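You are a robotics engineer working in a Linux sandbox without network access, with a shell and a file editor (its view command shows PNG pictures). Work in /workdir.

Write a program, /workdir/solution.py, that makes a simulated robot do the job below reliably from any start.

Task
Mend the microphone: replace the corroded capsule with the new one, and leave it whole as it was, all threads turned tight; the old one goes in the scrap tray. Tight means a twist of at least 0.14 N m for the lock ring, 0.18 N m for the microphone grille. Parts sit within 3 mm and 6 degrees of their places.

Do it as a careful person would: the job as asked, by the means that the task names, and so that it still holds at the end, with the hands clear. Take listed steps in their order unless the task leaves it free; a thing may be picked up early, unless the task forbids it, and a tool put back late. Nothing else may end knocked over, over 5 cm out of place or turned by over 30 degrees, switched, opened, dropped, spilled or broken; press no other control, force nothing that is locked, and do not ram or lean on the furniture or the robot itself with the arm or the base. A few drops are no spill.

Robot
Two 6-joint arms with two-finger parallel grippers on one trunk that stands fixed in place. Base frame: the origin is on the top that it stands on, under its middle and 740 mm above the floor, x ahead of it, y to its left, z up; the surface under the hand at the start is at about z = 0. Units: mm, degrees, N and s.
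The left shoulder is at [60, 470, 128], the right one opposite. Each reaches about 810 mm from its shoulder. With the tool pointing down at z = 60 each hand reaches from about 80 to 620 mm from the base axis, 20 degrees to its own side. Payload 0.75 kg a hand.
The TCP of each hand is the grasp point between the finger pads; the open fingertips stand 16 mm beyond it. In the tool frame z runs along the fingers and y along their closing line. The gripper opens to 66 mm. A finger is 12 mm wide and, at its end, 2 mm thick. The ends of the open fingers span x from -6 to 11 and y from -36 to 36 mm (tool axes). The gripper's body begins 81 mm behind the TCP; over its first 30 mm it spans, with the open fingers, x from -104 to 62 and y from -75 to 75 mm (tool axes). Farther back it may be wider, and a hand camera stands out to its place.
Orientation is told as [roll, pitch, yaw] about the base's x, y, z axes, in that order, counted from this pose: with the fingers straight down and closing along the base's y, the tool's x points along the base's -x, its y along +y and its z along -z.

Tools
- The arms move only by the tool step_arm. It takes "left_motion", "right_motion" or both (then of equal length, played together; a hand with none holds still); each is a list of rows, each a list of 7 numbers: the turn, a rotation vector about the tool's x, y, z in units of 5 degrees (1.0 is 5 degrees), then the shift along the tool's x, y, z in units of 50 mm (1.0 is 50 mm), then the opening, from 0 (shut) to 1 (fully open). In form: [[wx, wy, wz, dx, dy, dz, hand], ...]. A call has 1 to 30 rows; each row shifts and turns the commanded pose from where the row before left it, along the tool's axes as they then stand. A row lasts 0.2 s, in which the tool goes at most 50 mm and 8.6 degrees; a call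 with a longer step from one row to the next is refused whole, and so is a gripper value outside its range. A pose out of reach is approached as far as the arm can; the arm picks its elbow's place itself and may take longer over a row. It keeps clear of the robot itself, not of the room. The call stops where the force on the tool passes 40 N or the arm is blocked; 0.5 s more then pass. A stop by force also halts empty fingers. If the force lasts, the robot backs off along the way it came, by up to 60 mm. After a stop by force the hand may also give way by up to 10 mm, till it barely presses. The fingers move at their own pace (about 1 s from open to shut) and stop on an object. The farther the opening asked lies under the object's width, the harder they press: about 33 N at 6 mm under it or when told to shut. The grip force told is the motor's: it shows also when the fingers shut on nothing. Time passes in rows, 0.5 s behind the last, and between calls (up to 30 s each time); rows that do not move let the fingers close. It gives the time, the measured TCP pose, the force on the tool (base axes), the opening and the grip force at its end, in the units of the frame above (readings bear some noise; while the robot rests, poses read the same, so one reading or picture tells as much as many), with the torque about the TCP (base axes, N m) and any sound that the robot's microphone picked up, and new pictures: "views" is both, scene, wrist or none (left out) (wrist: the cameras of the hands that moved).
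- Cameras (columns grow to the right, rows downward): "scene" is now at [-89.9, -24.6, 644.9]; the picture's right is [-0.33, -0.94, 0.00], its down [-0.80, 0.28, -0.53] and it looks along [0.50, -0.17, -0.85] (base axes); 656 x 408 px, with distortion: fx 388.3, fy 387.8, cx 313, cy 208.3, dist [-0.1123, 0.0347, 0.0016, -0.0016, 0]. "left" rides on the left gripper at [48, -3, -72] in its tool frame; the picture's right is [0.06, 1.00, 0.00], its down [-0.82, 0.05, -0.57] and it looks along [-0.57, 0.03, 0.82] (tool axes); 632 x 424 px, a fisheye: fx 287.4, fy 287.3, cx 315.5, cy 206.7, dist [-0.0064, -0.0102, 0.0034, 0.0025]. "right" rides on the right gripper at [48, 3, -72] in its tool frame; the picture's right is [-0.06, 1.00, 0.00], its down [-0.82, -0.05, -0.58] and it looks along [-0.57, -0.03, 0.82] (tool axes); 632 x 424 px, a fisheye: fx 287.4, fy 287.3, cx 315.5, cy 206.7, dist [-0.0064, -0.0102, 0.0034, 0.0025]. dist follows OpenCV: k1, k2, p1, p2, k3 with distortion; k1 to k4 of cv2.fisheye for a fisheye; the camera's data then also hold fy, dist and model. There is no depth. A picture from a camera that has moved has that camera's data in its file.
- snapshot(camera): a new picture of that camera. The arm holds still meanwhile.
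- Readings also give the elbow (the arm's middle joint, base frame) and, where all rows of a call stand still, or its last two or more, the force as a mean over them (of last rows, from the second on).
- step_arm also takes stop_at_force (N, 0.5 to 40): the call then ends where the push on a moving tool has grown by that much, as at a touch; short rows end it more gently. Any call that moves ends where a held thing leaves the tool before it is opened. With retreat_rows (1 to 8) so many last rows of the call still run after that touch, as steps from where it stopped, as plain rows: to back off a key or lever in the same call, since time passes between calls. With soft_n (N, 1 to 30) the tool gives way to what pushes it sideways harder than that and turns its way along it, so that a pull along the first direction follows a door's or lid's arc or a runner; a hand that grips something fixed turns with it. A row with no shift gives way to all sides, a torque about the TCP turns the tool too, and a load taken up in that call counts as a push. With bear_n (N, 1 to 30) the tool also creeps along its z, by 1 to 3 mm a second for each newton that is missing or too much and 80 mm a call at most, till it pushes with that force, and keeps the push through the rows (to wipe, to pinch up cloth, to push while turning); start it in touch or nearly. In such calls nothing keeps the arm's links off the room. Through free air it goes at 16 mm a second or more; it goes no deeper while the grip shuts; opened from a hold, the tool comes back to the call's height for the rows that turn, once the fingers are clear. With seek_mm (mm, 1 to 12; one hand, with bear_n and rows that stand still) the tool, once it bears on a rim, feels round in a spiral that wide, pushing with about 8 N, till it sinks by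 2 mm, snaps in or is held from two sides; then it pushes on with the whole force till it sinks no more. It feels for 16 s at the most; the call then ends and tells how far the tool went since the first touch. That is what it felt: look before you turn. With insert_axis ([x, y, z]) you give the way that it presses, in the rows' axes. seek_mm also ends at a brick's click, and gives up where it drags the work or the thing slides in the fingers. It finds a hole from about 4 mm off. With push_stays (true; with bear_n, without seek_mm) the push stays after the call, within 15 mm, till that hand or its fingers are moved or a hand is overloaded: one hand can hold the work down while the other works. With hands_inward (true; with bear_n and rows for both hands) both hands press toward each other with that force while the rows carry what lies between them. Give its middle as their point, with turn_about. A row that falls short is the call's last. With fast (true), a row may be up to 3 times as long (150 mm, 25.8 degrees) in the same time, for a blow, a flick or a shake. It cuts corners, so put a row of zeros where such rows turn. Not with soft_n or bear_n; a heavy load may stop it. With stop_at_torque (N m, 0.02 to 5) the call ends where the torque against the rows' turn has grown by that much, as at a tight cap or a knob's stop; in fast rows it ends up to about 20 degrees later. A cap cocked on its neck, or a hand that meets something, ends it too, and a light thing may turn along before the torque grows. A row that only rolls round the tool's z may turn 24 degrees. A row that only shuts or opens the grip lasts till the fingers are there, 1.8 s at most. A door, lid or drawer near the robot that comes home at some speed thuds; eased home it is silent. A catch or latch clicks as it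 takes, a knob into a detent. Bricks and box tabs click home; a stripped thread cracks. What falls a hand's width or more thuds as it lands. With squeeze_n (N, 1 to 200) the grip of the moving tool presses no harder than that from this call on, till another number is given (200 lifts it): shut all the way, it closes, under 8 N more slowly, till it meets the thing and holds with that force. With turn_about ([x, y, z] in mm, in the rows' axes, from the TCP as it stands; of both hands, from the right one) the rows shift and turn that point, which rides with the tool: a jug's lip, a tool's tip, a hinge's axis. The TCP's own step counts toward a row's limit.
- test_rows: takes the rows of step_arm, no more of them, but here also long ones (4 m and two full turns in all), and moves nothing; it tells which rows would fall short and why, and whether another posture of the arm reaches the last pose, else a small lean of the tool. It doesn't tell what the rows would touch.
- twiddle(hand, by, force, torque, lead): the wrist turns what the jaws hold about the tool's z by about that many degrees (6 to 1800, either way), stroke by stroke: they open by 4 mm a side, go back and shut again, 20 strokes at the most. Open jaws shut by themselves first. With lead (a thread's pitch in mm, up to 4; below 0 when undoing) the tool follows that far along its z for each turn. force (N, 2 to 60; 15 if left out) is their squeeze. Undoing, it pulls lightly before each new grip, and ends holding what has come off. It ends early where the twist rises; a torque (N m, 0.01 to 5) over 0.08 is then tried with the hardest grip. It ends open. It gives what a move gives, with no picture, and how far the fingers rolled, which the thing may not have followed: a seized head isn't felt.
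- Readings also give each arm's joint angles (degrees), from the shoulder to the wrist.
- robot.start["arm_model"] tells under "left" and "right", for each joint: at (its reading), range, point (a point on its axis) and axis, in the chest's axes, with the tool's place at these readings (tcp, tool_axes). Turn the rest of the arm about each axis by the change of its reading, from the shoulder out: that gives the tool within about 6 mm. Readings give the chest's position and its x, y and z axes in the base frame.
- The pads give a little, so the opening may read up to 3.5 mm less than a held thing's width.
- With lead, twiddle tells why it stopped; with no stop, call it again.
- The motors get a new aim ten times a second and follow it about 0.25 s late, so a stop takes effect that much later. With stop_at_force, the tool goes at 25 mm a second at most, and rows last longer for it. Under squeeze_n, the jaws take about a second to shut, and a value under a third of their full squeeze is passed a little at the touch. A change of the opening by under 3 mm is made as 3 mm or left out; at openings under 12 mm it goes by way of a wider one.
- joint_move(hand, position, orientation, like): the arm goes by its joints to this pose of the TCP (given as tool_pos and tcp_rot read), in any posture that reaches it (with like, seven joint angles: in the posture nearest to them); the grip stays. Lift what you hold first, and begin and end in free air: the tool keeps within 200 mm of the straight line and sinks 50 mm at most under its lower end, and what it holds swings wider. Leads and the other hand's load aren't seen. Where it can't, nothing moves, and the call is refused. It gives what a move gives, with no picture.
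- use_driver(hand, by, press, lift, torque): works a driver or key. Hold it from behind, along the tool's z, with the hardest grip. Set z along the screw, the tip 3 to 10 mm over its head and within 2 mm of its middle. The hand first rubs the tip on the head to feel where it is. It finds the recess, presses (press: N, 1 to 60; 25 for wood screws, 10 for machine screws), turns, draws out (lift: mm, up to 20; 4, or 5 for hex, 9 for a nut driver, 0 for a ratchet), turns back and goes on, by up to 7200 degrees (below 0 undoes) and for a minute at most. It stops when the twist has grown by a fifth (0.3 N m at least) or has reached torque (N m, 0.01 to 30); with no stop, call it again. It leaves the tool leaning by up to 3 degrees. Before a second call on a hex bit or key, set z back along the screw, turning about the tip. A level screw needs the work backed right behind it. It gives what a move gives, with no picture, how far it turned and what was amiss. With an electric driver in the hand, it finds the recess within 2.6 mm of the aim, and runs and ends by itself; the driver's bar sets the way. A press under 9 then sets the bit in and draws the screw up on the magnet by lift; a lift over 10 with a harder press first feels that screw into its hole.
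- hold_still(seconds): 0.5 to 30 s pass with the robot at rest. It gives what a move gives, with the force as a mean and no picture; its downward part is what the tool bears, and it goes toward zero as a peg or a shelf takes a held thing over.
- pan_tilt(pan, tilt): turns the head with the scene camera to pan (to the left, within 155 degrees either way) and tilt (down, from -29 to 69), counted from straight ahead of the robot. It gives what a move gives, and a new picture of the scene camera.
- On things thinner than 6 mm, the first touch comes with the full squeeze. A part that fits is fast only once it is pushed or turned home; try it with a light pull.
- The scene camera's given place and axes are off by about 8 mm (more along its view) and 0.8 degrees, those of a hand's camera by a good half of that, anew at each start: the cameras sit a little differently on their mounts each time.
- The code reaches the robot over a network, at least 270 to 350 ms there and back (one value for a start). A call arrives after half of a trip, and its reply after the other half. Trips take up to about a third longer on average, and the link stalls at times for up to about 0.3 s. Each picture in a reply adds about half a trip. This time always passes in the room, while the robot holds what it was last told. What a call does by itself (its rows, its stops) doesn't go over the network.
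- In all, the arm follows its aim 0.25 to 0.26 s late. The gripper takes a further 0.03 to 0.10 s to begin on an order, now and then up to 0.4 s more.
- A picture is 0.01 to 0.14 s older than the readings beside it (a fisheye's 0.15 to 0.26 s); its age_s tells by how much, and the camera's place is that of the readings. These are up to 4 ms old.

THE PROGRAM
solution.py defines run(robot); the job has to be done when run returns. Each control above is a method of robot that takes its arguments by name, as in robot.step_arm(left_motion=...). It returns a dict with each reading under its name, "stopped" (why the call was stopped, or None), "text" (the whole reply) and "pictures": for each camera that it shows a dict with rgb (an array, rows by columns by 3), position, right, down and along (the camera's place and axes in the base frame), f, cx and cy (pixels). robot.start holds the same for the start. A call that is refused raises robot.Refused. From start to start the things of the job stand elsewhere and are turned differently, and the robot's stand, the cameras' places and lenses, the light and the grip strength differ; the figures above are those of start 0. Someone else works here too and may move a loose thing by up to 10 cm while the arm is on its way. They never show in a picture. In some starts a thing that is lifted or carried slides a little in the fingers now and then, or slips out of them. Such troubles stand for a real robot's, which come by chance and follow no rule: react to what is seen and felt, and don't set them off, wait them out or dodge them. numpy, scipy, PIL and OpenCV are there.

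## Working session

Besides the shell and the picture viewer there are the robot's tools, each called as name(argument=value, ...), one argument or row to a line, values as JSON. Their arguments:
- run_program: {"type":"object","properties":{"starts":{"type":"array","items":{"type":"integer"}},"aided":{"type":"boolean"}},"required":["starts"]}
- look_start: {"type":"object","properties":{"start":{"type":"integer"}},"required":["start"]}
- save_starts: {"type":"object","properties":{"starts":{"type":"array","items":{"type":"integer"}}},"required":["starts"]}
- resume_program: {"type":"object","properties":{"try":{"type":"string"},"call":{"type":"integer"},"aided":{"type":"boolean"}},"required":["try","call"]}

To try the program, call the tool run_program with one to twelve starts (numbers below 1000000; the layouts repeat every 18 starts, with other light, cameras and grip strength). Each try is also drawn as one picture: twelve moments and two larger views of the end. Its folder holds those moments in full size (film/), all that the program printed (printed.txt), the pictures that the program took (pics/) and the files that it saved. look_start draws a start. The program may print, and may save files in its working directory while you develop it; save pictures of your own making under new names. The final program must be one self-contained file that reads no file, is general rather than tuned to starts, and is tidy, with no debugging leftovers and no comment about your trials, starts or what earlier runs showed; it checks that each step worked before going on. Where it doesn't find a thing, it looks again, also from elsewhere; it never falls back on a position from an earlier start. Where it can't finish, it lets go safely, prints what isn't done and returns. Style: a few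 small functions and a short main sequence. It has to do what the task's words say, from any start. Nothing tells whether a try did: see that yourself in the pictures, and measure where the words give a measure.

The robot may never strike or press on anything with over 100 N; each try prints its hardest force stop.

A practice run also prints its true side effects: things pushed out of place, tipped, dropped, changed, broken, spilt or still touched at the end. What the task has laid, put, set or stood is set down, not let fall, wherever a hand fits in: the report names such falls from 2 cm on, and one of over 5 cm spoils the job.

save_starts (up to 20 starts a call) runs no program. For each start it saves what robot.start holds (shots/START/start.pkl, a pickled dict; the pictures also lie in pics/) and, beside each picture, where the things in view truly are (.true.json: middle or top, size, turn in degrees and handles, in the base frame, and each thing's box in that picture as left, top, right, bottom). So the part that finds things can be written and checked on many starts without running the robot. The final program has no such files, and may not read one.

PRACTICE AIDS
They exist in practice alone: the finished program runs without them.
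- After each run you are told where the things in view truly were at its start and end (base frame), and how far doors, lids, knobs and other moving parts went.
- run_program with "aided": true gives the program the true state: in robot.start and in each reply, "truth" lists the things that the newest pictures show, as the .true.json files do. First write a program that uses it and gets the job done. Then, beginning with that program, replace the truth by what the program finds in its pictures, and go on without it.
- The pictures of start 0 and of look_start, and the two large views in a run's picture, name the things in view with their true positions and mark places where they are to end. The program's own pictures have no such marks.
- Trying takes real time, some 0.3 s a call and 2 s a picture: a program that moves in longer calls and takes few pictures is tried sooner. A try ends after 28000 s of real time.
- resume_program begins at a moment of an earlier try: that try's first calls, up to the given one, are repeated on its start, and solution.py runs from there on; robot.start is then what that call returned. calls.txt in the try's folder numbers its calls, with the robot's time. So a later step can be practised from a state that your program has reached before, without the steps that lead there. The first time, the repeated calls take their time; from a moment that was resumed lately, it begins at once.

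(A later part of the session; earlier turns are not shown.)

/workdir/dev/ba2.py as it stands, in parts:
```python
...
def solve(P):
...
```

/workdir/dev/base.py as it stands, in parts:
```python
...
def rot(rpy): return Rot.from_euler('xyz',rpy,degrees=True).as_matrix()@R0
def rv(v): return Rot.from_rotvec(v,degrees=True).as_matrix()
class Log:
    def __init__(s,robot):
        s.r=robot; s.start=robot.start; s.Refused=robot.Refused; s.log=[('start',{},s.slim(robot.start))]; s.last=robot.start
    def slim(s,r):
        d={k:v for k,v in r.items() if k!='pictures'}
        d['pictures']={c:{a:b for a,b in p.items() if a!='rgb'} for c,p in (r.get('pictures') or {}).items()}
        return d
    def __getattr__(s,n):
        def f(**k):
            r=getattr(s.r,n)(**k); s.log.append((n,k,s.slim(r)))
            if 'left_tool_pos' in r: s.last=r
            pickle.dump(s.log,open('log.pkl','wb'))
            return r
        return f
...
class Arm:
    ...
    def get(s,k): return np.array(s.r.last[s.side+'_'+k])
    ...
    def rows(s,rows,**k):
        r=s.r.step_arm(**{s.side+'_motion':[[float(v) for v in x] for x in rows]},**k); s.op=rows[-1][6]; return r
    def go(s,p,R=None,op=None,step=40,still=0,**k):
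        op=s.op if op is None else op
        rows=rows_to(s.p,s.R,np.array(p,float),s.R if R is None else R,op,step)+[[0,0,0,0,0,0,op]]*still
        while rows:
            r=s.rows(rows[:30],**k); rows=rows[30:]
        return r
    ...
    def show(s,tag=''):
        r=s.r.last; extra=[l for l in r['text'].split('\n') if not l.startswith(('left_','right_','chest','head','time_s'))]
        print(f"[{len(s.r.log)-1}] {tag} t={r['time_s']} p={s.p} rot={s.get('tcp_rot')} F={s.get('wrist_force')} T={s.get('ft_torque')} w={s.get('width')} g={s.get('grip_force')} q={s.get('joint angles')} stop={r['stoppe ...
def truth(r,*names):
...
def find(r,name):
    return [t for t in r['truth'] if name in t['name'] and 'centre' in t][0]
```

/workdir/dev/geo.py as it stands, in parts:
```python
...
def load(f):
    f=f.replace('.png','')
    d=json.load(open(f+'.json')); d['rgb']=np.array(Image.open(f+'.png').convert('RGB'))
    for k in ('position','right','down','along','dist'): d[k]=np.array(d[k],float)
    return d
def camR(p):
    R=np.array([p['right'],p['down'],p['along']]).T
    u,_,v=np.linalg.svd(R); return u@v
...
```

```bash
cd /workdir/dev; cat >> geo.py <<'EOF'
def shots(run):
    """[(file, side, picture, last readings, call number)] of a run's pictures after the start"""
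    import glob,pickle
    log=pickle.load(open(run+'/log.pkl','rb')); out=[]; last=log[0][2]
    fs={c:[f for f in sorted(glob.glob(f'{run}/pics/*_{c}.png')) if '/000_' not in f] for c in ('left','right','scene')}
    for i,(n,k,r) in enumerate(log):
        if 'left_tool_pos' in r: last=r
        if i==0: continue
        for c in r['pictures']:
            f=fs[c].pop(0); out.append((f,c,load(f),last,i))
    return out
EOF
cat > t3.py <<'EOF'
import sys,pickle; sys.path.insert(0,'/workdir/dev')
from geo import *; from base import rot
np.set_printoptions(precision=1,suppress=True,linewidth=200,formatter={'float':lambda v:'%5.1f'%v})
run=sys.argv[1]; T=pickle.load(open(run+'/ba.pkl','rb'))
for f,side,p,r,n in shots(run):
    R,c=T[f]
    E=R@camR(p).T; tcp=np.array(r[side+'_tool_pos']); t=c+E@(tcp-p['position'])
    print(n,side[0],tcp.round().astype(int),'%4.0f'%r[side+'_tcp_rot'][2],'rot',Rot.from_matrix(E).as_rotvec(degrees=True),'dtcp',t-tcp,'F',np.array(r[side+'_wrist_force']).round().astype(int))
EOF
python3 t3.py /workdir/runs/003_start2;  (python3 ba2.py /workdir/runs/003_start0 & python3 ba2.py /workdir/runs/003_start11; wait);  python3 t3.py /workdir/runs/003_start0
```

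```text
4 l [174  95 258]  -60 rot [ -0.3   1.9  -0.7] dtcp [ -5.4   1.5   0.6] F [ 1 -3 -1]
7 l [174  14 212]  -60 rot [ -0.3   1.8  -0.7] dtcp [ -4.6   2.6   0.9] F [-1  5 -1]
10 l [177  36 210]  -60 rot [ -0.2   1.8  -0.6] dtcp [ -5.3   2.1   1.2] F [  3 -10   2]
13 l [178  15 211]  -60 rot [ -0.3   1.7  -0.7] dtcp [ -5.0   2.6   1.0] F [-3 10 -4]
16 l [194  14 210]  -60 rot [ -0.2   1.7  -0.7] dtcp [ -5.2   2.3   1.3] F [-2  9 -3]
19 l [176  16 210]  -60 rot [ -0.3   1.8  -0.7] dtcp [ -4.7   2.6   1.0] F [ 1 -6  0]
22 l [175  16 237]  -60 rot [ -0.2   1.8  -0.8] dtcp [ -4.5   2.8   0.6] F [-2  8 -4]
25 l [176  14 211]  -60 rot [ -0.2   1.7  -0.7] dtcp [ -5.0   2.1   1.1] F [0 0 2]
28 l [177  15 206]    0 rot [ -0.4   2.1  -0.7] dtcp [ -8.8   1.6   1.4] F [0 2 0]
31 l [176  15 208]   60 rot [ -0.8   2.2  -0.7] dtcp [ -9.6  -1.8   1.6] F [  2 -10   4]
34 l [175  16 211]   -0 rot [ -0.4   2.1  -0.7] dtcp [ -8.7   1.8   1.2] F [-1  2 -3]
37 l [176  14 213]  -60 rot [ -0.2   1.8  -0.7] dtcp [ -4.7   2.4   1.1] F [ 0  3 -1]
40 l [177  16 209] -120 rot [ -0.5   1.5  -0.7] dtcp [ -2.3  -0.1   1.0] F [-2  8 -3]
43 l [176  14 208] -180 rot [ -0.7   1.6  -0.8] dtcp [ -3.4  -4.6   0.9] F [-1 -1  0]
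46 l [175  16 208] -120 rot [ -0.5   1.5  -0.7] dtcp [ -2.4  -0.4   0.9] F [ 0  0 -3]
49 l [176  14 209]  -60 rot [ -0.2   1.8  -0.6] dtcp [ -4.6   2.1   1.3] F [ 1 -7  2]
52 l [176 166 213]  -60 rot [ -0.4   1.7  -0.4] dtcp [ -7.9  -0.4   0.3] F [ 1 -5  2]
55 l [175 165  99]  -60 rot [ -0.4   1.6   0.2] dtcp [ -7.7  -0.6   1.6] F [0 0 2]
58 l [176 237  98]  -60 rot [ -0.5   1.5   0.2] dtcp [ -9.1  -1.7   1.3] F [ 0 -2 -3]
61 l [ 77 213 104]  -60 rot [ -0.0   1.8   0.2] dtcp [ -7.6  -1.8   1.8] F [ 0 -3  2]
64 l [ 76 215 264]  -60 rot [  0.0   1.9  -0.7] dtcp [ -7.2  -0.9   0.1] F [ 0  4 -3]
68 r [174 -63 260]   60 rot [ -0.6  -0.7   2.6] dtcp [  4.4   0.6  -2.4] F [-2 -7 -4]
71 r [177  16 210]   60 rot [ -0.5  -0.9   2.6] dtcp [  2.2   0.2  -0.8] F [-2 -7 -4]
74 r [176  -5 208]   60 rot [ -0.6  -0.9   2.6] dtcp [  2.5   0.7  -1.1] F [2 4 0]
77 r [176  14 212]   60 rot [ -0.4  -0.9   2.6] dtcp [  2.5  -0.2  -0.6] F [0 3 3]
80 r [196  16 208]   60 rot [ -0.5  -0.9   2.6] dtcp [  1.5   0.2  -0.7] F [-3 -9 -4]
83 r [176  16 209]   60 rot [ -0.5  -0.8   2.6] dtcp [  2.6   0.2  -0.7] F [2 7 1]
86 r [176  14 237]   60 rot [ -0.5  -0.9   2.4] dtcp [  2.1   0.1  -1.0] F [-2 -3  0]
89 r [176  15 203]   60 rot [ -0.5  -0.8   2.6] dtcp [  2.1   0.2  -0.7] F [ 3 13  4]
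92 r [176  14 212]  120 rot [ -0.1  -1.1   2.6] dtcp [ -2.6  -1.7  -0.9] F [ 0 -3 -4]
95 r [176  15 214] -180 rot [  0.3  -0.8   2.6] dtcp [ -4.2  -6.8  -0.9] F [1 2 4]
98 r [176  16 205]  120 rot [ -0.1  -1.0   2.6] dtcp [ -2.8  -1.2  -0.5] F [1 9 4]
101 r [175  15 206]   60 rot [ -0.5  -0.8   2.6] dtcp [  2.6  -0.1  -0.8] F [ 2  2 -4]
104 r [176  14 214]   -0 rot [ -0.5  -0.4   2.6] dtcp [  6.2  -3.6  -0.9] F [1 3 1]
107 r [176  15 215]  -60 rot [  0.0  -0.2   2.6] dtcp [  5.0  -9.8  -0.5] F [0 1 2]
110 r [177  17 205]    0 rot [ -0.5  -0.4   2.6] dtcp [  6.3  -3.7  -0.5] F [1 7 3]
113 r [176  15 208]   60 rot [ -0.4  -0.8   2.6] dtcp [  2.2  -0.5  -0.9] F [ 1  4 -2]
116 r [ 176 -135  212]   60 rot [ -0.6  -0.9   2.9] dtcp [  4.3   1.2  -3.2] F [2 4 2]
119 r [ 175 -136   98]   60 rot [ -0.6  -0.7   3.3] dtcp [  3.7   1.9  -1.2] F [ 0 -2  1]
122 r [ 177 -206  100]   60 rot [ -0.7  -0.6   3.3] dtcp [  4.5   3.0  -2.1] F [1 5 0]
125 r [  75 -186  101]   60 rot [ -0.4  -0.7   3.3] dtcp [  7.2   1.9  -1.3] F [ 0 -3  1]
128 r [  76 -185  260]   60 rot [ -0.4  -0.8   2.7] dtcp [  8.5   1.4  -3.9] F [ 0  2 -1]
rms 0.11435597401170336 16281
rms 0.11766503109168788 18976
4 l [276  74 261]  -60 rot [  0.9   3.1   1.7] dtcp [  3.9   2.9   0.5] F [ 2 -3  4]
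7 l [276  -7 209]  -60 rot [  1.0   3.0   1.5] dtcp [  3.3   3.8   0.1] F [ 2 -6  4]
10 l [275  13 209]  -60 rot [  1.0   3.1   1.8] dtcp [  3.4   3.7  -0.1] F [  6 -12   4]
13 l [276  -5 209]  -60 rot [  1.0   3.0   1.6] dtcp [  3.2   3.8   0.3] F [-5 11 -6]
16 l [294  -9 200]  -60 rot [  1.0   2.9   1.4] dtcp [  3.6   3.3   0.4] F [ 3 -7  2]
19 l [276  -4 210]  -60 rot [  1.0   3.0   1.6] dtcp [  3.2   3.7   0.2] F [-1  3 -4]
22 l [274  -6 228]  -60 rot [  1.1   2.9   1.3] dtcp [  4.0   3.8   0.3] F [  5 -12   4]
25 l [274  -6 210]  -60 rot [  1.1   3.1   1.5] dtcp [  3.8   3.5   0.1] F [  7 -14   6]
28 l [274  -3 219]    0 rot [  0.6   3.1   1.5] dtcp [  3.3   8.1   0.1] F [-5 10 -5]
31 l [275  -6 209]   60 rot [  0.2   2.6   1.6] dtcp [ -0.5  11.0   0.6] F [-2  4 -1]
34 l [276  -6 206]    0 rot [  0.6   2.7   1.6] dtcp [  2.3   8.1  -0.3] F [ 0  1 -2]
37 l [275  -7 208]  -60 rot [  1.0   3.0   1.6] dtcp [  2.9   3.8   0.2] F [  6 -15   5]
40 l [275  -6 214] -120 rot [  1.2   2.5   1.5] dtcp [ -1.2   1.9   0.5] F [ 2 -2  0]
43 l [274  -5 212] -180 rot [  0.8   2.2   1.5] dtcp [ -4.7   4.4   0.2] F [-1  4 -5]
46 l [275  -6 212] -120 rot [  1.1   2.5   1.6] dtcp [ -1.2   1.6   0.4] F [ 0  2 -1]
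49 l [274  -6 210]  -60 rot [  1.0   3.0   1.5] dtcp [  3.1   3.9   0.0] F [-2  4 -2]
52 l [274 144 208]  -60 rot [  0.5   3.2   2.4] dtcp [  4.0   3.1  -0.3] F [ 2 -4 -1]
55 l [276 145  98]  -60 rot [  0.5   3.0   3.2] dtcp [  4.2   3.7  -0.8] F [0 0 2]
58 l [274 214  99]  -60 rot [  0.2   3.0   3.3] dtcp [  4.8   3.5  -1.0] F [ 4 -4 -1]
61 l [176 195 102]  -60 rot [  1.1   2.9   3.4] dtcp [  4.7   7.0  -1.4] F [ 1 -2  0]
64 l [174 194 261]  -60 rot [  1.1   3.0   2.1] dtcp [  3.2   6.1   0.1] F [ 0  2 -3]
68 r [275 -86 261]   60 rot [  0.4   0.1  -1.4] dtcp [ -6.1  -3.3  -2.9] F [-3 -7 -3]
71 r [274  -4 211]   60 rot [  0.5   0.1  -1.4] dtcp [ -4.5  -3.3  -3.2] F [-4 -9 -3]
74 r [275 -26 208]   60 rot [  0.5   0.2  -1.4] dtcp [ -4.5  -3.8  -3.6] F [2 6 0]
77 r [273  -4 210]   60 rot [  0.5   0.1  -1.4] dtcp [ -4.1  -3.4  -3.4] F [-2 -4 -2]
80 r [294  -6 211]   60 rot [  0.5   0.0  -1.4] dtcp [ -4.3  -3.7  -2.9] F [ -5 -10  -4]
83 r [276  -6 208]   60 rot [  0.4   0.2  -1.4] dtcp [ -3.9  -2.7  -3.2] F [ 2  4 -1]
86 r [274  -8 237]   60 rot [  0.4   0.1  -1.4] dtcp [ -4.4  -2.6  -2.8] F [-3 -7 -3]
89 r [274  -6 210]   60 rot [  0.4   0.1  -1.4] dtcp [ -4.3  -3.2  -3.2] F [ 2  4 -1]
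92 r [275  -6 212]  120 rot [  0.1   0.3  -1.3] dtcp [ -1.8  -4.1  -3.1] F [2 4 3]
95 r [274  -7 212] -180 rot [ -0.1   0.2  -1.4] dtcp [  0.6  -3.7  -3.4] F [-2 -8 -4]
98 r [276  -6 209]  120 rot [  0.1   0.3  -1.3] dtcp [ -2.0  -4.3  -2.9] F [-1 -3  0]
101 r [275  -5 208]   60 rot [  0.5   0.1  -1.3] dtcp [ -4.0  -3.4  -3.3] F [3 5 3]
104 r [275  -7 209]   -0 rot [  0.4   0.2  -1.3] dtcp [ -2.5  -0.2  -2.6] F [2 2 0]
107 r [276  -5 209]  -60 rot [  0.2  -0.2  -1.4] dtcp [ -1.2   1.2  -3.4] F [ 4 10  2]
110 r [274  -7 212]   -0 rot [  0.4  -0.2  -1.4] dtcp [ -4.2  -0.3  -3.4] F [-1 -2 -3]
113 r [275  -7 213]   60 rot [  0.5   0.1  -1.4] dtcp [ -4.3  -3.2  -3.6] F [-4 -9 -5]
116 r [ 276 -157  210]   60 rot [  0.4   0.1  -1.4] dtcp [ -7.8  -3.9  -3.8] F [4 6 2]
119 r [ 273 -155   99]   60 rot [  0.4   0.2  -1.4] dtcp [ -7.4  -3.9  -4.3] F [-1  0  3]
122 r [ 276 -227  100]   60 rot [  0.4   0.1  -1.4] dtcp [ -9.3  -4.1  -4.6] F [ 4  4 -1]
125 r [ 175 -206  100]   60 rot [  0.4   0.3  -1.4] dtcp [ -8.7  -2.0  -4.9] F [3 5 0]
128 r [ 175 -207  260]   60 rot [  0.4   0.2  -1.4] dtcp [ -9.2  -1.8  -3.5] F [ 0  0 -2]
```

```bash
cd /workdir/dev; cat > kin.py <<'EOF'
import numpy as np
from scipy.spatial.transform import Rotation as Rot
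J=[0,1,3,4,5,6]
class Kin:
    def __init__(s,start,side):
        m=start['arm_model'][side]; s.at=np.array(m['at'])[J]; s.pt=np.array(m['point'])[J]+[0,0,128]; s.ax=np.array(m['axis'])[J]
        s.ax/=np.linalg.norm(s.ax,axis=1)[:,None]; s.tcp=np.array(m['tcp'])+[0,0,128]; s.R=Rot.from_matrix(np.array(m['tool_axes']).T).as_matrix()
    def chain(s,q):
        R=np.eye(3);t=np.zeros(3);P=[];A=[]
        for i in range(6):
            P.append(R@s.pt[i]+t);A.append(R@s.ax[i])
            E=Rot.from_rotvec(s.ax[i]*(q[i]-s.at[i]),degrees=True).as_matrix()
            t=t+R@(s.pt[i]-E@s.pt[i]); R=R@E
        return R@s.tcp+t,R@s.R,np.array(P),np.array(A)
    def fk(s,q): return s.chain(q)[:2]
    def jac(s,q):
        p,R,P,A=s.chain(q); return np.vstack([np.cross(A,p-P).T*np.pi/180,A.T])
    def ik(s,p,R,q):
        q=np.array(q,float)
        for _ in range(30):
            a,B=s.fk(q); e=np.r_[p-a,Rot.from_matrix(R@B.T).as_rotvec(degrees=True)]
            if abs(e).max()<1e-3: break
            d=np.linalg.solve(s.jac(q),e); q+=d*min(1,20/abs(d).max())
        return q
EOF
cat > t4.py <<'EOF'
import sys,pickle
from kin import *; from base import rot,rv
np.set_printoptions(precision=2,suppress=True,linewidth=200,formatter={'float':lambda v:'%5.2f'%v})
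log=pickle.load(open(sys.argv[1]+'/log.pkl','rb')); s=log[0][2]; side=sys.argv[2]
K=Kin(s,side); p=np.array(s[side+'_tool_pos']);R=rot(s[side+'_tcp_rot']); qp=np.array(s[side+'_joint angles'])[J]
for n,k,r in log[1:]:
    if side+'_motion' not in k: continue
    for row in k[side+'_motion']:
        p=p+R@np.array(row[3:6])*50; R=R@rv(np.array(row[:3])*5)
    q=np.array(r[side+'_joint angles'])[J]; qc=K.ik(p,R,q); qm=K.ik(np.array(r[side+'_tool_pos']),rot(r[side+'_tcp_rot']),q)
    W=np.r_[np.array(r[side+'_wrist_force']),np.array(r[side+'_ft_torque'])]; Jm=K.jac(q); tau=Jm[:3].T@W[:3]*180/np.pi/1000+Jm[3:].T@W[3:]
    print('dq',np.round(qm-qp,1).clip(-9.99,9.99),'cmd-q',qc-qm,'tau',tau,'fk',np.round(np.linalg.norm(K.fk(q)[0]-r[side+'_tool_pos']),1)); qp=qm
EOF
python3 t4.py /workdir/runs/003_start2 left
```

```text
dq [ 9.99 -8.20  9.99 -0.20 -8.30 -9.99] cmd-q [ 0.01 -0.82 -0.14  0.16  0.31 -0.47] tau [ 0.12 -0.42 -2.48  0.16 -1.53  0.06] fk 0.3
dq [ 0.30 -0.60 -0.10 -0.00  0.50  0.00] cmd-q [-0.31 -1.01 -0.23  0.36  0.13 -0.86] tau [-0.19  0.76 -0.20 -0.06 -0.65  0.01] fk 0.7
dq [ 2.70  9.99 -9.99 -0.00 -2.30  2.20] cmd-q [-0.26 -0.01 -0.08  0.53 -0.26 -0.40] tau [-0.40  0.74  2.34 -0.17  1.70 -0.00] fk 0.4
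dq [-0.00  0.90 -0.10  0.40 -0.40  0.20] cmd-q [-0.36  0.15  0.08  0.31 -0.20 -0.33] tau [ 0.06  0.04  1.18 -0.05  1.00  0.01] fk 0.5
dq [-0.60 -3.10  6.70 -0.20 -2.60 -0.20] cmd-q [-0.55 -1.10  0.43  0.34  0.05 -0.74] tau [ 0.07 -0.16 -1.40  0.11 -1.22  0.03] fk 0.6
dq [-0.30 -1.20  0.20 -0.00  0.50 -0.40] cmd-q [-0.48 -1.13  0.53  0.43 -0.13 -0.75] tau [-0.19 -0.11 -2.50 -0.08 -1.97 -0.01] fk 0.4
dq [ 0.50  3.00 -5.70 -0.00  1.80  0.40] cmd-q [-0.25  0.21 -0.44  0.51  0.20 -0.50] tau [-0.50  1.05  2.54 -0.19  1.54 -0.04] fk 0.4
dq [-0.10  1.30 -1.10  0.10  0.40  0.10] cmd-q [-0.00  0.24 -0.37  0.53  0.19 -0.35] tau [ 0.04  0.92  2.80 -0.04  1.87 -0.01] fk 0.8
dq [-1.90  1.30 -1.80  0.00  0.60 -2.20] cmd-q [-0.17  0.30 -0.59  0.53  0.37 -0.31] tau [ 0.23  0.86  2.40  0.07  1.59  0.03] fk 0.6
dq [ 0.00  0.20 -0.60  0.00  0.50  0.00] cmd-q [-0.36  0.10 -0.19  0.50  0.08 -0.31] tau [-0.24  0.65  2.37 -0.19  1.69  0.03] fk 0.3
dq [ 1.70 -0.10  1.60  0.10 -0.60  1.90] cmd-q [ 0.05 -1.30  0.69  0.34 -0.41  0.09] tau [ 0.27 -0.26 -2.43  0.08 -1.89  0.01] fk 0.4
dq [ 0.40 -1.60  1.10 -0.00 -0.70  0.50] cmd-q [ 0.12 -1.05  0.39  0.16 -0.21  0.04] tau [ 0.24  0.16 -1.28  0.18 -1.30 -0.01] fk 0.4
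dq [ 0.20  0.10 -3.60 -0.00  3.80  0.20] cmd-q [ 0.02 -0.23 -1.10  0.04  0.39 -0.17] tau [-0.55  1.41  1.61 -0.19  0.56 -0.01] fk 0.2
dq [ 0.00  0.20 -1.80 -0.20  0.90 -0.00] cmd-q [-0.08  0.43 -0.85  0.13  0.17 -0.35] tau [-0.17  0.82  2.31  0.01  1.58 -0.04] fk 0.1
dq [-0.00 -0.10  4.20  0.00 -4.00 -0.50] cmd-q [-0.14  0.48  0.16  0.19 -0.27 -0.01] tau [-0.28 -0.80 -1.17 -0.11 -0.51  0.03] fk 0.3
dq [ 0.00  0.10  0.80  0.00 -0.50  0.30] cmd-q [-0.20  0.48  0.31  0.25 -0.23  0.02] tau [ 0.12 -0.87 -0.59  0.04 -0.08 -0.02] fk 0.5
dq [-0.20  0.40  0.20 -0.10  0.10  9.99] cmd-q [-0.11  0.04  0.31  0.39 -0.37  0.13] tau [ 0.14 -0.43  0.08 -0.03  0.39 -0.02] fk 0.2
dq [-0.00 -0.00  0.00  0.10 -0.10  0.40] cmd-q [-0.00 -0.38  0.27  0.42 -0.43 -0.16] tau [-0.09 -0.16  0.40 -0.12  0.54 -0.01] fk 0.5
dq [ 0.20  0.00 -0.00  0.00 -0.40  9.99] cmd-q [-0.07 -0.83  0.26  0.42 -0.11  0.08] tau [ 0.04  0.18 -0.43 -0.02 -0.60 -0.02] fk 0.3
dq [-0.00 -0.50  0.50  0.10 -0.10  0.40] cmd-q [-0.10 -0.81 -0.23  0.35  0.30 -0.06] tau [ 0.13 -1.01 -3.00  0.09 -1.96 -0.01] fk 0.2
dq [ 0.00 -0.20 -0.30 -0.10  0.60 -9.99] cmd-q [-0.17 -0.58 -0.47  0.37  0.20 -0.43] tau [-0.08  1.08  1.31 -0.00  0.44  0.01] fk 0.7
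dq [-0.00 -0.00 -0.00  0.00 -0.00 -0.50] cmd-q [-0.22 -0.31 -0.66  0.37  0.13 -0.27] tau [-0.01  1.25  1.39  0.05  0.57 -0.01] fk 0.5
dq [-0.00  0.00 -0.90 -0.10  0.10 -9.99] cmd-q [-0.26 -0.04  0.05  0.40 -0.03 -0.30] tau [-0.24  0.23  0.49 -0.02  0.44  0.00] fk 0.3
dq [-0.10  0.10  0.40  0.10 -0.20 -0.10] cmd-q [-0.21  0.16  0.33  0.33  0.03 -0.27] tau [-0.30 -0.13  0.62 -0.18  0.54 -0.00] fk 0.5
dq [-0.10  0.30  0.40 -0.10  0.10 -9.99] cmd-q [-0.10  0.06  0.25  0.33 -0.08 -0.17] tau [ 0.26 -0.58 -0.96  0.06 -0.50  0.02] fk 0.2
dq [ 0.00  0.00 -0.10 -0.10  0.30  0.00] cmd-q [-0.02 -0.06  0.23  0.40 -0.43 -0.08] tau [-0.13  0.49  1.98 -0.08  1.35  0.01] fk 0.3
dq [ 0.10  0.00  0.00  0.20 -0.70 -9.99] cmd-q [-0.03 -0.24  0.22  0.28 -0.17 -0.50] tau [ 0.24 -0.35 -0.97  0.04 -0.56  0.00] fk 0.4
dq [ 0.00  0.00 -0.10 -0.20  0.20 -0.20] cmd-q [-0.07 -0.45  0.26  0.40 -0.08 -0.72] tau [ 0.48 -0.05 -0.28  0.25 -0.34  0.01] fk 0.5
dq [-0.00 -0.10  0.30  0.10 -0.10  9.99] cmd-q [-0.08 -0.56 -0.05  0.47  0.13  0.18] tau [ 0.14  0.27 -0.33 -0.02 -0.56  0.00] fk 0.4
dq [ 0.10  0.00 -0.10  0.20  0.50  1.10] cmd-q [-0.14 -0.67 -0.27  0.39 -0.17  0.01] tau [ 0.19  1.34  0.88  0.01  0.05 -0.01] fk 0.6
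dq [-0.10 -0.10 -0.80  0.00  0.10  9.99] cmd-q [-0.12 -0.73  0.36  0.35 -0.52 -0.07] tau [ 0.09  0.37 -0.03  0.07 -0.11 -0.01] fk 0.2
dq [-0.00 -0.00  0.80 -0.00 -0.90 -0.00] cmd-q [-0.09 -0.77  0.21  0.33 -0.01 -0.15] tau [ 0.61 -0.28 -1.79  0.31 -1.40 -0.02] fk 0.3
dq [-6.70 -9.99  9.99  0.20 -8.90 -6.70] cmd-q [-0.08 -0.40  0.37  0.13 -0.26 -0.28] tau [ 0.12 -0.15 -2.04 -0.05 -1.14 -0.02] fk 0.1
dq [-0.10 -0.00  0.10 -0.00 -0.20 -0.10] cmd-q [ 0.15 -0.07  0.53 -0.12 -0.40 -0.13] tau [ 0.14 -0.22 -1.67  0.15 -0.85  0.02] fk 0.7
dq [ 0.10  5.00  9.99 -0.30 -9.99 -0.00] cmd-q [ 0.29  0.74  0.26 -0.11 -0.14  0.05] tau [-0.09 -0.54 -0.82  0.00 -0.11  0.01] fk 0.4
dq [ 0.30  0.70  0.10 -0.10 -0.10  0.50] cmd-q [ 0.11  0.70  0.02  0.02  0.22 -0.29] tau [-0.11 -0.62 -0.63  0.06 -0.07  0.05] fk 0.3
dq [-5.00 -9.99  9.99 -0.00 -1.10 -5.10] cmd-q [-0.50 -0.33 -0.25  0.08  0.71 -0.92] tau [ 0.32 -0.11 -2.03  0.28 -1.07  0.01] fk 0.2
dq [-0.70 -0.90  0.10 -0.00  0.40 -0.90] cmd-q [-0.36 -0.40 -0.59  0.28  0.71 -0.67] tau [ 0.15  0.46 -0.08  0.09 -0.53  0.00] fk 0.6
dq [ 9.99 -1.60  0.30  0.10  0.80  9.99] cmd-q [-0.22 -0.38  0.12  0.29 -0.05 -0.63] tau [ 0.02  0.69  0.89  0.03 -0.02 -0.03] fk 0.3
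dq [ 0.10 -0.00  0.00 -0.00 -0.50  0.20] cmd-q [-0.15 -0.12  0.65  0.44 -0.36 -0.82] tau [-0.00 -0.37 -1.19  0.00 -0.31 -0.03] fk 0.2
dq [ 0.10 -6.20 -9.99  0.00  9.99 -0.50] cmd-q [-0.45  0.55 -1.62  0.53  0.86 -0.48] tau [-0.05  0.85  0.99 -0.02 -0.15  0.00] fk 0.2
dq [-0.00  0.80 -3.00  0.00  1.50  0.50] cmd-q [-0.50  0.64 -1.04  0.67  0.45 -0.60] tau [-0.20  0.12  1.50 -0.13  0.64  0.01] fk 0.2
dq [-9.99 -5.00  0.80  0.70  4.90 -9.99] cmd-q [ 0.04 -0.11 -0.12 -0.12  0.15 -0.16] tau [ 0.15  0.37  1.00  0.10  0.13  0.04] fk 0.3
```

```bash
cd /workdir; python3 - <<'EOF'
import re
s=open('dev/base.py').read()
s=s.replace("class Log:","import builtins\ndef print(*a):\n    with open('dbg.txt','a') as f: builtins.print(*a,file=f)\nnp.set_printoptions(precision=2,suppress=True,linewidth=250)\nclass Log:")
s=s.replace("l.startswith(('left_','right_','chest','head','time_s'))","l.startswith(('left_','right_','chest','head','time_s','left joints allow','right joints allow'))")
s=s.replace(" q={s.get('joint angles')}","")
open('dev/base.py','w').write(s)
EOF
cat > solution.py <<'EOF'
import sys; sys.path.insert(0,'/workdir/dev')
from base import *
def run(robot):
    robot=Log(robot); L,Rr=Arm(robot,'left'),Arm(robot,'right')
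    m=np.array(find(robot.start,'desk')['centre'])*[1,1,0]
    Rr.go([200,-300,280],rot([0,0,60]))
    A=L; R=rot([0,0,-90]); A.go(m+[0,0,210],R); A.show('go'); 
    c=m+[0,0,210.]
    def st(d,n=1):
        nonlocal c
        c=c+d; p=A.p
        A.rows([[0,0,0,*(R.T@np.array(d)/50/n),1]]*n); print('cmd',np.array(d,float),'moved',A.p-p,'err',A.p-c,A.get('tcp_rot'),'F',A.get('wrist_force'),'q',A.get('joint angles'))
    for i in range(4): st([0,0,0])
    for ax in (2,1,0):
        e=np.eye(3)[ax]
        for k in (1,1,1,1,1,1,-1,-1,-1,-1,-1,-1,10,-10,-10,10): st(e*k)
    for i in range(3):
        p=A.p; robot.hold_still(seconds=5); print('hold',A.p-p,A.p-c)
EOF
```

```text
(no output)
```

run_program(
  starts=[2],
  aided=true,
)

```text
start 2: the program ran to its end; ended at 78 s after 57 calls; force stops 0; side effects: none; picture: runs/004_start2/film.png
truly, at the start (base frame, mm): desk microphone middle [176.0, 15.0, 60.0], turned -108.0 degrees; new capsule middle [225.0, 170.0, 29.0], turned -90.0 degrees; microphone grille middle [176.0, 15.0, 134.0], turned -108.0 degrees; scrap tray top [229.0, -184.0, 4.0], turned -71.0 degrees; scrap tray middle [229.0, -184.0, 15.0], turned -71.0 degrees; microphone board middle [285.0, 220.0, 11.0], turned -90.0 degrees; microphone leaflet middle [571.0, -28.0, 133.0], turned -95.0 degrees; blue plug middle [449.0, 296.0, 15.0], turned 49.0 degrees; blue plug middle [487.0, 296.0, 15.0], turned 42.0 degrees; red plug middle [521.0, 296.0, 15.0], turned 42.0 degrees; teal t-shirt middle [522.0, -352.0, 44.0], its own corners (two of the hem, then the upper outer ends) [[428.0, -360.0, 4.0], [532.0, -334.0, 2.0], [441.0, -481.0, 12.0], [453.0, -293.0, 1.0]], the middle of its top edge [632.0, -384.0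, 4.0], 12% lying open; red plug middle [559.0, 296.0, 15.0], turned 76.0 degrees; blue patch lead middle [468.0, 393.0, 11.0]
truly, at the end (base frame, mm): desk microphone middle [176.0, 15.0, 60.0], turned -108.0 degrees; new capsule middle [225.0, 170.0, 29.0], turned -90.0 degrees; microphone grille middle [176.0, 15.0, 134.0], turned -108.0 degrees; scrap tray top [229.0, -184.0, 4.0], turned -71.0 degrees; scrap tray middle [229.0, -184.0, 15.0], turned -71.0 degrees; microphone board middle [285.0, 220.0, 11.0], turned -90.0 degrees; teal t-shirt middle [522.0, -352.0, 44.0], its own corners (two of the hem, then the upper outer ends) [[428.0, -360.0, 4.0], [532.0, -334.0, 2.0], [441.0, -481.0, 12.0], [453.0, -293.0, 1.0]], the middle of its top edge [632.0, -384.0, 4.0], 12% lying open; microphone leaflet middle [571.0, -28.0, 133.0], turned -95.0 degrees; blue plug middle [449.0, 296.0, 15.0], turned 49.0 degrees
```

```bash
cd /workdir; cat runs/004_start2/dbg.txt | sed 's/  */ /g'
```

```text
[2] go t=5.6 p=[176.9 17.6 208.7] rot=[ 0.2 0.2 -89.7] F=[-2.2 6.8 -1.9] T=[0.18 0.03 0. ] w=65.9 g=0.0 stop=None []
cmd [0. 0. 0.] moved [ 0. -0.2 -0.1] err [ 0.9 2.4 -1.4] [ 0.2 0.2 -89.7] F [-1.5 7.3 -2. ] q [ 75.6 22.4 0. 62.8 -0.3 95.1 -14.1]
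cmd [0. 0. 0.] moved [ 0. -0.1 0.1] err [ 0.9 2.3 -1.3] [ 0.2 0.2 -89.7] F [-1.5 6.4 -2.2] q [ 75.6 22.4 0. 62.7 -0.3 95.1 -14.1]
cmd [0. 0. 0.] moved [ 0. -0.2 0.1] err [ 0.9 2.1 -1.2] [ 0.2 0.2 -89.7] F [-1.7 5.9 -2.3] q [ 75.6 22.4 0. 62.7 -0.3 95.1 -14.1]
cmd [0. 0. 0.] moved [-0.2 -0.2 0. ] err [ 0.7 1.9 -1.2] [ 0.2 0.1 -89.7] F [-1.1 5.5 -2. ] q [ 75.7 22.4 0. 62.7 -0.3 95.1 -14.1]
cmd [0. 0. 1.] moved [ 0. -0.1 0.4] err [ 0.7 1.8 -1.8] [ 0.2 0.1 -89.7] F [-2.3 8.1 -4.4] q [ 75.7 22.4 0. 62.6 -0.3 95.1 -14.1]
cmd [0. 0. 1.] moved [ 0.2 -0.3 0.6] err [ 0.9 1.5 -2.2] [ 0.2 0.1 -89.7] F [-2. 8.7 -4.2] q [ 75.7 22.4 0. 62.4 -0.3 95.2 -14.1]
cmd [0. 0. 1.] moved [0. 0.2 2.2] err [ 0.9 1.7 -1. ] [ 0.2 0.1 -89.7] F [-2.5 8.2 -3.5] q [ 75.7 22.4 0. 62. -0.3 95.6 -14.1]
cmd [0. 0. 1.] moved [-0.3 0.1 0.9] err [ 0.6 1.8 -1.1] [ 0.2 0.1 -89.7] F [-2.9 8.2 -4. ] q [ 75.7 22.5 0. 61.8 -0.3 95.8 -14.1]
cmd [0. 0. 1.] moved [0. 0.2 1. ] err [ 0.6 2. -1.1] [ 0.2 0.1 -89.7] F [-3.3 8.1 -4.4] q [ 75.7 22.5 0. 61.6 -0.3 96. -14.1]
cmd [0. 0. 1.] moved [ 0. -0.4 2.8] err [0.6 1.6 0.7] [ 0.3 0. -89.8] F [-3. 9.7 -4.1] q [ 75.7 22.5 0. 61. -0.3 96.5 -14.2]
cmd [-0. -0. -1.] moved [ 0. -0.1 0.1] err [0.6 1.5 1.8] [ 0.3 0. -89.8] F [-1.2 6.7 -2.8] q [ 75.7 22.5 0. 60.9 -0.3 96.5 -14.2]
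cmd [-0. -0. -1.] moved [ 0.3 -0.7 -0.4] err [0.9 0.8 2.4] [ 0.3 -0.2 -89.8] F [ 0.9 -3.4 3.9] q [ 75.7 22.5 0. 61. -0.3 96.3 -14.2]
cmd [-0. -0. -1.] moved [ 0. 0.3 -1.5] err [0.9 1.1 1.9] [ 0.3 -0.1 -89.9] F [ 1.1 -5.2 3.9] q [ 75.7 22.5 0. 61.3 -0.3 96.1 -14.2]
cmd [-0. -0. -1.] moved [-0.1 -0.1 -0.5] err [0.8 1. 2.4] [ 0.3 -0.1 -89.9] F [ 1.3 -3.7 3.3] q [ 75.7 22.5 0. 61.4 -0.3 96. -14.2]
cmd [-0. -0. -1.] moved [ 0. -0.3 -2. ] err [0.8 0.7 1.4] [ 0.3 -0.1 -89.9] F [ 0.8 -4.2 2.4] q [ 75.7 22.5 0. 61.7 -0.2 95.6 -14.2]
cmd [-0. -0. -1.] moved [-0.1 0. -0.2] err [0.7 0.7 2.2] [ 0.3 -0.1 -89.9] F [-0.7 -0.7 1.4] q [ 75.7 22.6 0. 61.8 -0.2 95.6 -14.2]
cmd [ 0. 0. 10.] moved [-0.4 1.2 7.7] err [ 0.3 1.9 -0.1] [ 0.2 0. -89.9] F [-2.4 8.2 -3.3] q [ 75.7 22.6 0. 60.3 -0.2 97.2 -14.2]
cmd [ -0. -0. -10.] moved [ 0.6 -1.5 -6.9] err [0.9 0.4 3. ] [ 0.3 -0.2 -89.9] F [ 2.1 -4.6 2.6] q [ 75.7 22.6 0. 61.5 -0.2 95.7 -14.2]
cmd [ -0. -0. -10.] moved [ -0.3 0.2 -13.9] err [ 0.6 0.6 -0.9] [ 0.2 0.2 -89.9] F [ 1.1 -6.2 3. ] q [ 75.7 22.6 0. 64.2 -0.2 93.4 -14.2]
cmd [ 0. 0. 10.] moved [-0.2 1.8 5.9] err [ 0.4 2.4 -5. ] [ 0.1 0.6 -89.9] F [-2. 4.6 -3.4] q [ 75.7 22.6 0. 63.1 -0.2 95. -14.2]
cmd [0. 1. 0.] moved [0. 0. 0.3] err [ 0.4 1.4 -4.7] [ 0.1 0.6 -89.9] F [-0.1 4.5 -3.7] q [ 75.7 22.6 0. 63. -0.2 95. -14.2]
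cmd [0. 1. 0.] moved [-0.2 -0.1 0.3] err [ 0.2 0.3 -4.4] [ 0.1 0.6 -89.9] F [-1.8 4.2 -3. ] q [ 75.7 22.6 0. 63. -0.2 95. -14.2]
cmd [0. 1. 0.] moved [0. 0. 0.2] err [ 0.2 -0.7 -4.2] [ 0.1 0.5 -89.9] F [ 0.7 -2.8 0.9] q [ 75.7 22.6 0. 63. -0.2 95. -14.2]
cmd [0. 1. 0.] moved [0. 0. 0.1] err [ 0.2 -1.7 -4.1] [ 0.1 0.5 -89.9] F [ 1. -6.8 2.4] q [ 75.7 22.5 0. 63. -0.2 95. -14.3]
cmd [0. 1. 0.] moved [ 0. 0.2 -0.2] err [ 0.2 -2.5 -4.3] [ 0.1 0.6 -89.9] F [ 2. -9.1 3.6] q [ 75.7 22.5 0. 63.1 -0.2 95. -14.3]
cmd [0. 1. 0.] moved [-0.3 1.6 -2.2] err [-0.1 -1.9 -6.5] [ 0. 0.9 -90. ] F [ 1.6 -10.4 2.7] q [ 75.7 22.5 0. 63.6 -0.2 94.9 -14.3]
cmd [-0. -1. -0.] moved [0. 0.1 0.2] err [-0.1 -0.8 -6.3] [ 0. 0.9 -90. ] F [ 0.9 -2.7 0.2] q [ 75.7 22.4 0. 63.6 -0.2 94.9 -14.3]
cmd [-0. -1. -0.] moved [ 0.1 -0.1 0.2] err [ 0. 0.1 -6.1] [ 0. 0.9 -89.9] F [-0.1 0.4 -0.9] q [ 75.7 22.4 0. 63.6 -0.2 94.9 -14.3]
cmd [-0. -1. -0.] moved [ 0. -0.2 0.3] err [ 0. 0.9 -5.8] [ 0. 0.8 -89.9] F [-0.5 -0.1 -1.8] q [ 75.7 22.4 0. 63.5 -0.2 94.9 -14.3]
cmd [-0. -1. -0.] moved [-0.2 -0.8 1.3] err [-0.2 1.1 -4.5] [ 0.1 0.6 -89.9] F [-1.2 4.9 -4.2] q [ 75.7 22.4 0. 63.3 -0.2 94.9 -14.3]
cmd [-0. -1. -0.] moved [ 0.5 -0.4 1.9] err [ 0.3 1.7 -2.6] [ 0.1 0.4 -89.9] F [-1.9 6.1 -3.7] q [ 75.7 22.4 0. 62.9 -0.2 95.1 -14.3]
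cmd [-0. -1. -0.] moved [ 0. -0.8 1.6] err [ 0.3 1.9 -1. ] [ 0.2 0.1 -90. ] F [-2.3 8.8 -4.3] q [ 75.7 22.4 0. 62.6 -0.2 95.1 -14.3]
cmd [ 0. 10. 0.] moved [-1.4 6. -5. ] err [-1.1 -2.1 -6. ] [ 0. 0.8 -90.1] F [ 2.2 -10. 2.6] q [ 75.7 21.5 0. 65. -0.2 94.4 -14.5]
cmd [ -0. -10. -0.] moved [ 1.9 -5.2 7.3] err [0.8 2.7 1.3] [ 0.2 0. -90.1] F [-2.3 8.1 -4. ] q [ 75.7 22.2 0. 62.6 -0.2 95.2 -14.5]
cmd [ -0. -10. -0.] moved [ 0. -9.9 -0.5] err [0.8 2.8 0.8] [ 0.2 0. -90. ] F [-2.4 9.1 -4.1] q [ 75.9 24.6 0. 58.9 -0.2 96.6 -14.1]
cmd [ 0. 10. 0.] moved [-1.3 4.7 -8.2] err [-0.5 -2.5 -7.4] [ 0. 0.9 -90. ] F [ 2.4 -10.1 3.4] q [ 75.9 23.9 0. 61.5 -0.2 95.6 -14.1]
cmd [1. 0. 0.] moved [ 0.8 0.9 -0.2] err [-0.7 -1.6 -7.6] [ 0. 0.9 -90. ] F [ 0.8 -3.9 -0.1] q [ 75.8 23.7 0. 61.8 -0.2 95.4 -14.3]
cmd [1. 0. 0.] moved [0.9 0.1 0.6] err [-0.8 -1.5 -7. ] [ 0. 0.9 -90. ] F [ 0.8 -2.7 -1.6] q [ 75.7 23.7 0. 61.8 -0.2 95.4 -14.4]
cmd [1. 0. 0.] moved [0.9 0.6 0. ] err [-0.9 -0.9 -7. ] [ 0. 0.8 -90.1] F [ 0.3 -2.4 -1.1] q [ 75.6 23.7 0. 61.8 -0.2 95.4 -14.5]
cmd [1. 0. 0.] moved [0.9 0.1 0.2] err [-1. -0.8 -6.8] [ 0. 0.8 -90.1] F [ 0.7 -3.9 -0.2] q [ 75.5 23.7 0. 61.7 -0.2 95.4 -14.7]
cmd [1. 0. 0.] moved [0.5 0.1 0.3] err [-1.5 -0.7 -6.5] [ 0. 0.8 -90.1] F [-0.8 1.6 -2.9] q [ 75.4 23.6 0. 61.7 -0.2 95.4 -14.8]
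cmd [1. 0. 0.] moved [1.8 0.8 0.5] err [-0.7 0.1 -6. ] [ 0. 0.8 -90.1] F [-0.2 3.9 -4.2] q [ 75.2 23.6 0. 61.7 -0.2 95.5 -15. ]
cmd [-1. -0. -0.] moved [ 0.1 -0.1 0.3] err [ 0.4 0. -5.7] [ 0. 0.8 -90.1] F [-0.9 2.7 -3.3] q [ 75.2 23.6 0. 61.6 -0.2 95.5 -15. ]
cmd [-1. -0. -0.] moved [ 0. -0.1 0.2] err [ 1.4 -0.1 -5.5] [ 0. 0.7 -90. ] F [ 1.5 -4.1 -0.1] q [ 75.2 23.6 0. 61.6 -0.2 95.5 -14.9]
cmd [-1. -0. -0.] moved [-0.5 -0.2 0. ] err [ 1.9 -0.3 -5.5] [ 0. 0.7 -90. ] F [-0.3 1.9 -2.6] q [ 75.2 23.6 0. 61.6 -0.2 95.6 -14.9]
cmd [-1. -0. -0.] moved [-1.2 -0.5 0.3] err [ 1.7 -0.8 -5.2] [ 0. 0.7 -90. ] F [ 1.5 -3.7 -0.4] q [ 75.3 23.6 0. 61.6 -0.2 95.6 -14.7]
cmd [-1. -0. -0.] moved [-0.8 0.1 0.3] err [ 1.9 -0.7 -4.9] [ 0. 0.7 -90. ] F [ 2.1 -4. -0.2] q [ 75.5 23.6 0. 61.6 -0.2 95.6 -14.6]
cmd [-1. -0. -0.] moved [-0.1 0. 0.2] err [ 2.8 -0.7 -4.7] [ 0. 0.7 -90. ] F [ 0.9 -1.8 -1. ] q [ 75.5 23.5 0. 61.6 -0.2 95.6 -14.6]
cmd [10. 0. 0.] moved [6. 1.6 0.2] err [-1.2 0.9 -4.5] [ 0. 0.7 -90. ] F [ 0.1 2.6 -4.1] q [ 74.7 23.5 0. 61.6 -0.2 95.6 -15.3]
cmd [-10. -0. -0.] moved [-7.1 -1.5 -0.1] err [ 1.7 -0.6 -4.6] [ 0. 0.7 -90.1] F [ 2.9 -9.6 2.7] q [ 75.6 23.5 0. 61.6 -0.2 95.6 -14.6]
cmd [-10. -0. -0.] moved [-11.1 -1.1 -2.6] err [ 0.6 -1.7 -7.2] [ 0. 0.9 -90.2] F [ 2.9 -10.9 3.5] q [ 77. 23.2 0. 62.6 -0.2 95.1 -13.3]
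cmd [10. 0. 0.] moved [9.4 3. 0.4] err [ 0. 1.3 -6.8] [ 0. 0.8 -89.9] F [-0.8 1.8 -2.4] q [ 75.8 23. 0. 62.8 -0.2 95.1 -14.2]
hold [-0.1 -0.3 1.6] [-0.1 1. -5.2]
hold [ 0.2 -0.2 1.2] [ 0.1 0.8 -4. ]
hold [-0.1 0.1 0.5] [ 0. 0.9 -3.5]
```

```bash
cd /workdir/dev; cat > t5.py <<'EOF'
import sys,pickle
from geo import *; from base import rot,rv; from kin import *
from builtins import print
from scipy.optimize import least_squares
np.set_printoptions(precision=2,suppress=True,linewidth=200,formatter={'float':lambda v:'%5.2f'%v})
for run in sys.argv[1:]:
    T=pickle.load(open(run+'/ba.pkl','rb')); s=pickle.load(open(run+'/log.pkl','rb'))[0][2]
    K={a:Kin(s,a) for a in ('left','right')}; D=[]
    for f,side,p,r,n in shots(run):
        tp,tR=np.array(r[side+'_tool_pos']),rot(r[side+'_tcp_rot']); q=K[side].ik(tp,tR,np.array(r[side+'_joint angles'])[J])
        mc,mR=tR.T@(p['position']-tp),tR.T@camR(p)
        D.append((side,q,mc,mR,T[f],p))
    for side in K: print(side,np.mean([d[2] for d in D if d[0]==side],0),np.std([d[2] for d in D if d[0]==side],0))
    def res(x,sag):
        out=[]; G=rv([0,0,x[2]])
        for side,q,mc,mR,(R,c),pic in D:
            y=x[4:][:16] if side=='left' else x[20:]
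            p,Rt,P,A=K[side].chain(q); 
            lev=np.einsum('ij,ij->i',np.cross((p-Rt[:,2]*110)-P,[0,0,-1.]),A)/300
            lev2=np.cross(P[2]-P[1],[0,0,-1.])@A[1]/300
            dq=y[:6]+sag*np.array([0,y[12]*lev[1]+y[15]*lev2,y[13]*lev[2],0,y[14]*lev[4],0])
            p,Rt=K[side].fk(q+dq)
            C=p+Rt@(mc+y[6:9]); RR=Rt@rv(y[9:12])@mR
            out+=[(G@c*(1+x[3]/100)+[x[0],x[1],0]-C)/.3,Rot.from_matrix(G@R@RR.T).as_rotvec(degrees=True)/.07]
        pr=np.r_[[3]*6,[4]*3,[.5]*3,[1]*4]
        return np.r_[np.concatenate(out),x[4:20]/pr,x[20:]/pr]
    for sag in (0,1):
        o=least_squares(res,np.zeros(36),args=(sag,),loss='soft_l1',f_scale=2); e=o.fun[:-32].reshape(-1,6)*[.3,.3,.3,.07,.07,.07]
        print(run,'sag',sag,'rms',np.sqrt((e**2).mean(0)),'gauge',o.x[:4]); print('  L',o.x[4:20]);print('  R',o.x[20:])
EOF
python3 t5.py /workdir/runs/003_start{0,2,11}
```

```text
left [46.63 -2.39 -71.60] [ 0.62  0.61  0.12]
right [47.36  3.15 -71.25] [ 0.23  0.29  0.14]
/workdir/runs/003_start0 sag 0 rms [ 0.53  0.39  0.28  0.05  0.10  0.05] gauge [ 2.48 -5.66  1.45 -0.74]
  L [-1.15 -0.21  0.13  2.27  1.77  2.55 -4.96  2.30  2.77  0.15  0.43 -0.02 -0.00  0.00 -0.00 -0.00]
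  R [ 0.05 -0.26 -0.01  0.08  0.14 -0.03  2.24  1.12  7.71 -0.26 -0.17  0.01  0.00  0.00  0.00  0.00]
/workdir/runs/003_start0 sag 1 rms [ 0.52  0.37  0.26  0.05  0.10  0.05] gauge [ 2.39 -5.58  1.47 -0.77]
  L [-1.15 -1.03  0.86  2.27  1.83  2.57 -4.99  2.29  3.30  0.14  0.43 -0.02  0.78 -0.78  0.03 -0.72]
  R [ 0.07 -0.87  0.46  0.08  0.18 -0.02  2.22  1.13  7.89 -0.26 -0.17  0.01  0.67 -0.55  0.06 -0.70]
left [47.01 -1.82 -71.62] [ 0.74  0.71  0.15]
right [47.59  3.29 -71.20] [ 0.30  0.32  0.15]
/workdir/runs/003_start2 sag 0 rms [ 0.39  0.34  0.28  0.05  0.06  0.09] gauge [-1.43  4.39 -1.03  1.42]
  L [-0.24 -0.34  0.16  1.93  0.13 -1.77  2.99  2.70 -3.43 -0.19  0.28  0.03  0.00  0.00  0.00 -0.00]
  R [-0.10 -0.80  0.52 -0.67  0.22 -1.72 -5.02  1.76  0.84  0.35  0.26 -0.08  0.00  0.00  0.00  0.00]
/workdir/runs/003_start2 sag 1 rms [ 0.38  0.33  0.26  0.05  0.06  0.09] gauge [-1.63  4.61 -1.03  1.51]
  L [-0.25 -0.64  0.97  1.93  0.24 -1.77  3.02  2.70 -2.97 -0.19  0.28  0.03  0.18 -0.89 -0.08 -0.02]
  R [-0.09 -0.53  0.67 -0.67  0.15 -1.72 -4.97  1.76  0.18  0.35  0.26 -0.08 -0.21 -0.12 -0.08  0.17]
left [49.04 -3.14 -71.60] [ 0.88  0.94  0.18]
right [47.89  2.46 -71.10] [ 0.42  0.39  0.20]
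/workdir/runs/003_start11 sag 0 rms [ 0.31  0.26  0.25  0.05  0.06  0.05] gauge [ 1.27 -1.42  0.52 -0.26]
  L [-0.92  0.03 -0.02  2.51 -0.31  2.70 -1.12  1.86 -5.80 -0.16  0.16 -0.06 -0.00 -0.00  0.00 -0.00]
  R [ 1.15  0.67 -0.87 -2.47  0.26 -2.17  0.43 -1.03  5.73  0.02  0.10 -0.05  0.00  0.00  0.00  0.00]
/workdir/runs/003_start11 sag 1 rms [ 0.31  0.23  0.22  0.05  0.05  0.05] gauge [ 1.38 -1.19  0.53 -0.25]
  L [-0.94  0.25  0.21  2.51 -0.27  2.67 -1.11  1.87 -5.52 -0.16  0.16 -0.08 -0.28 -0.24 -0.00  0.33]
  R [ 1.14  0.83 -1.16 -2.47  0.18 -2.18  0.47 -1.05  5.11  0.02  0.08 -0.05  0.00  0.32  0.06 -0.16]
```

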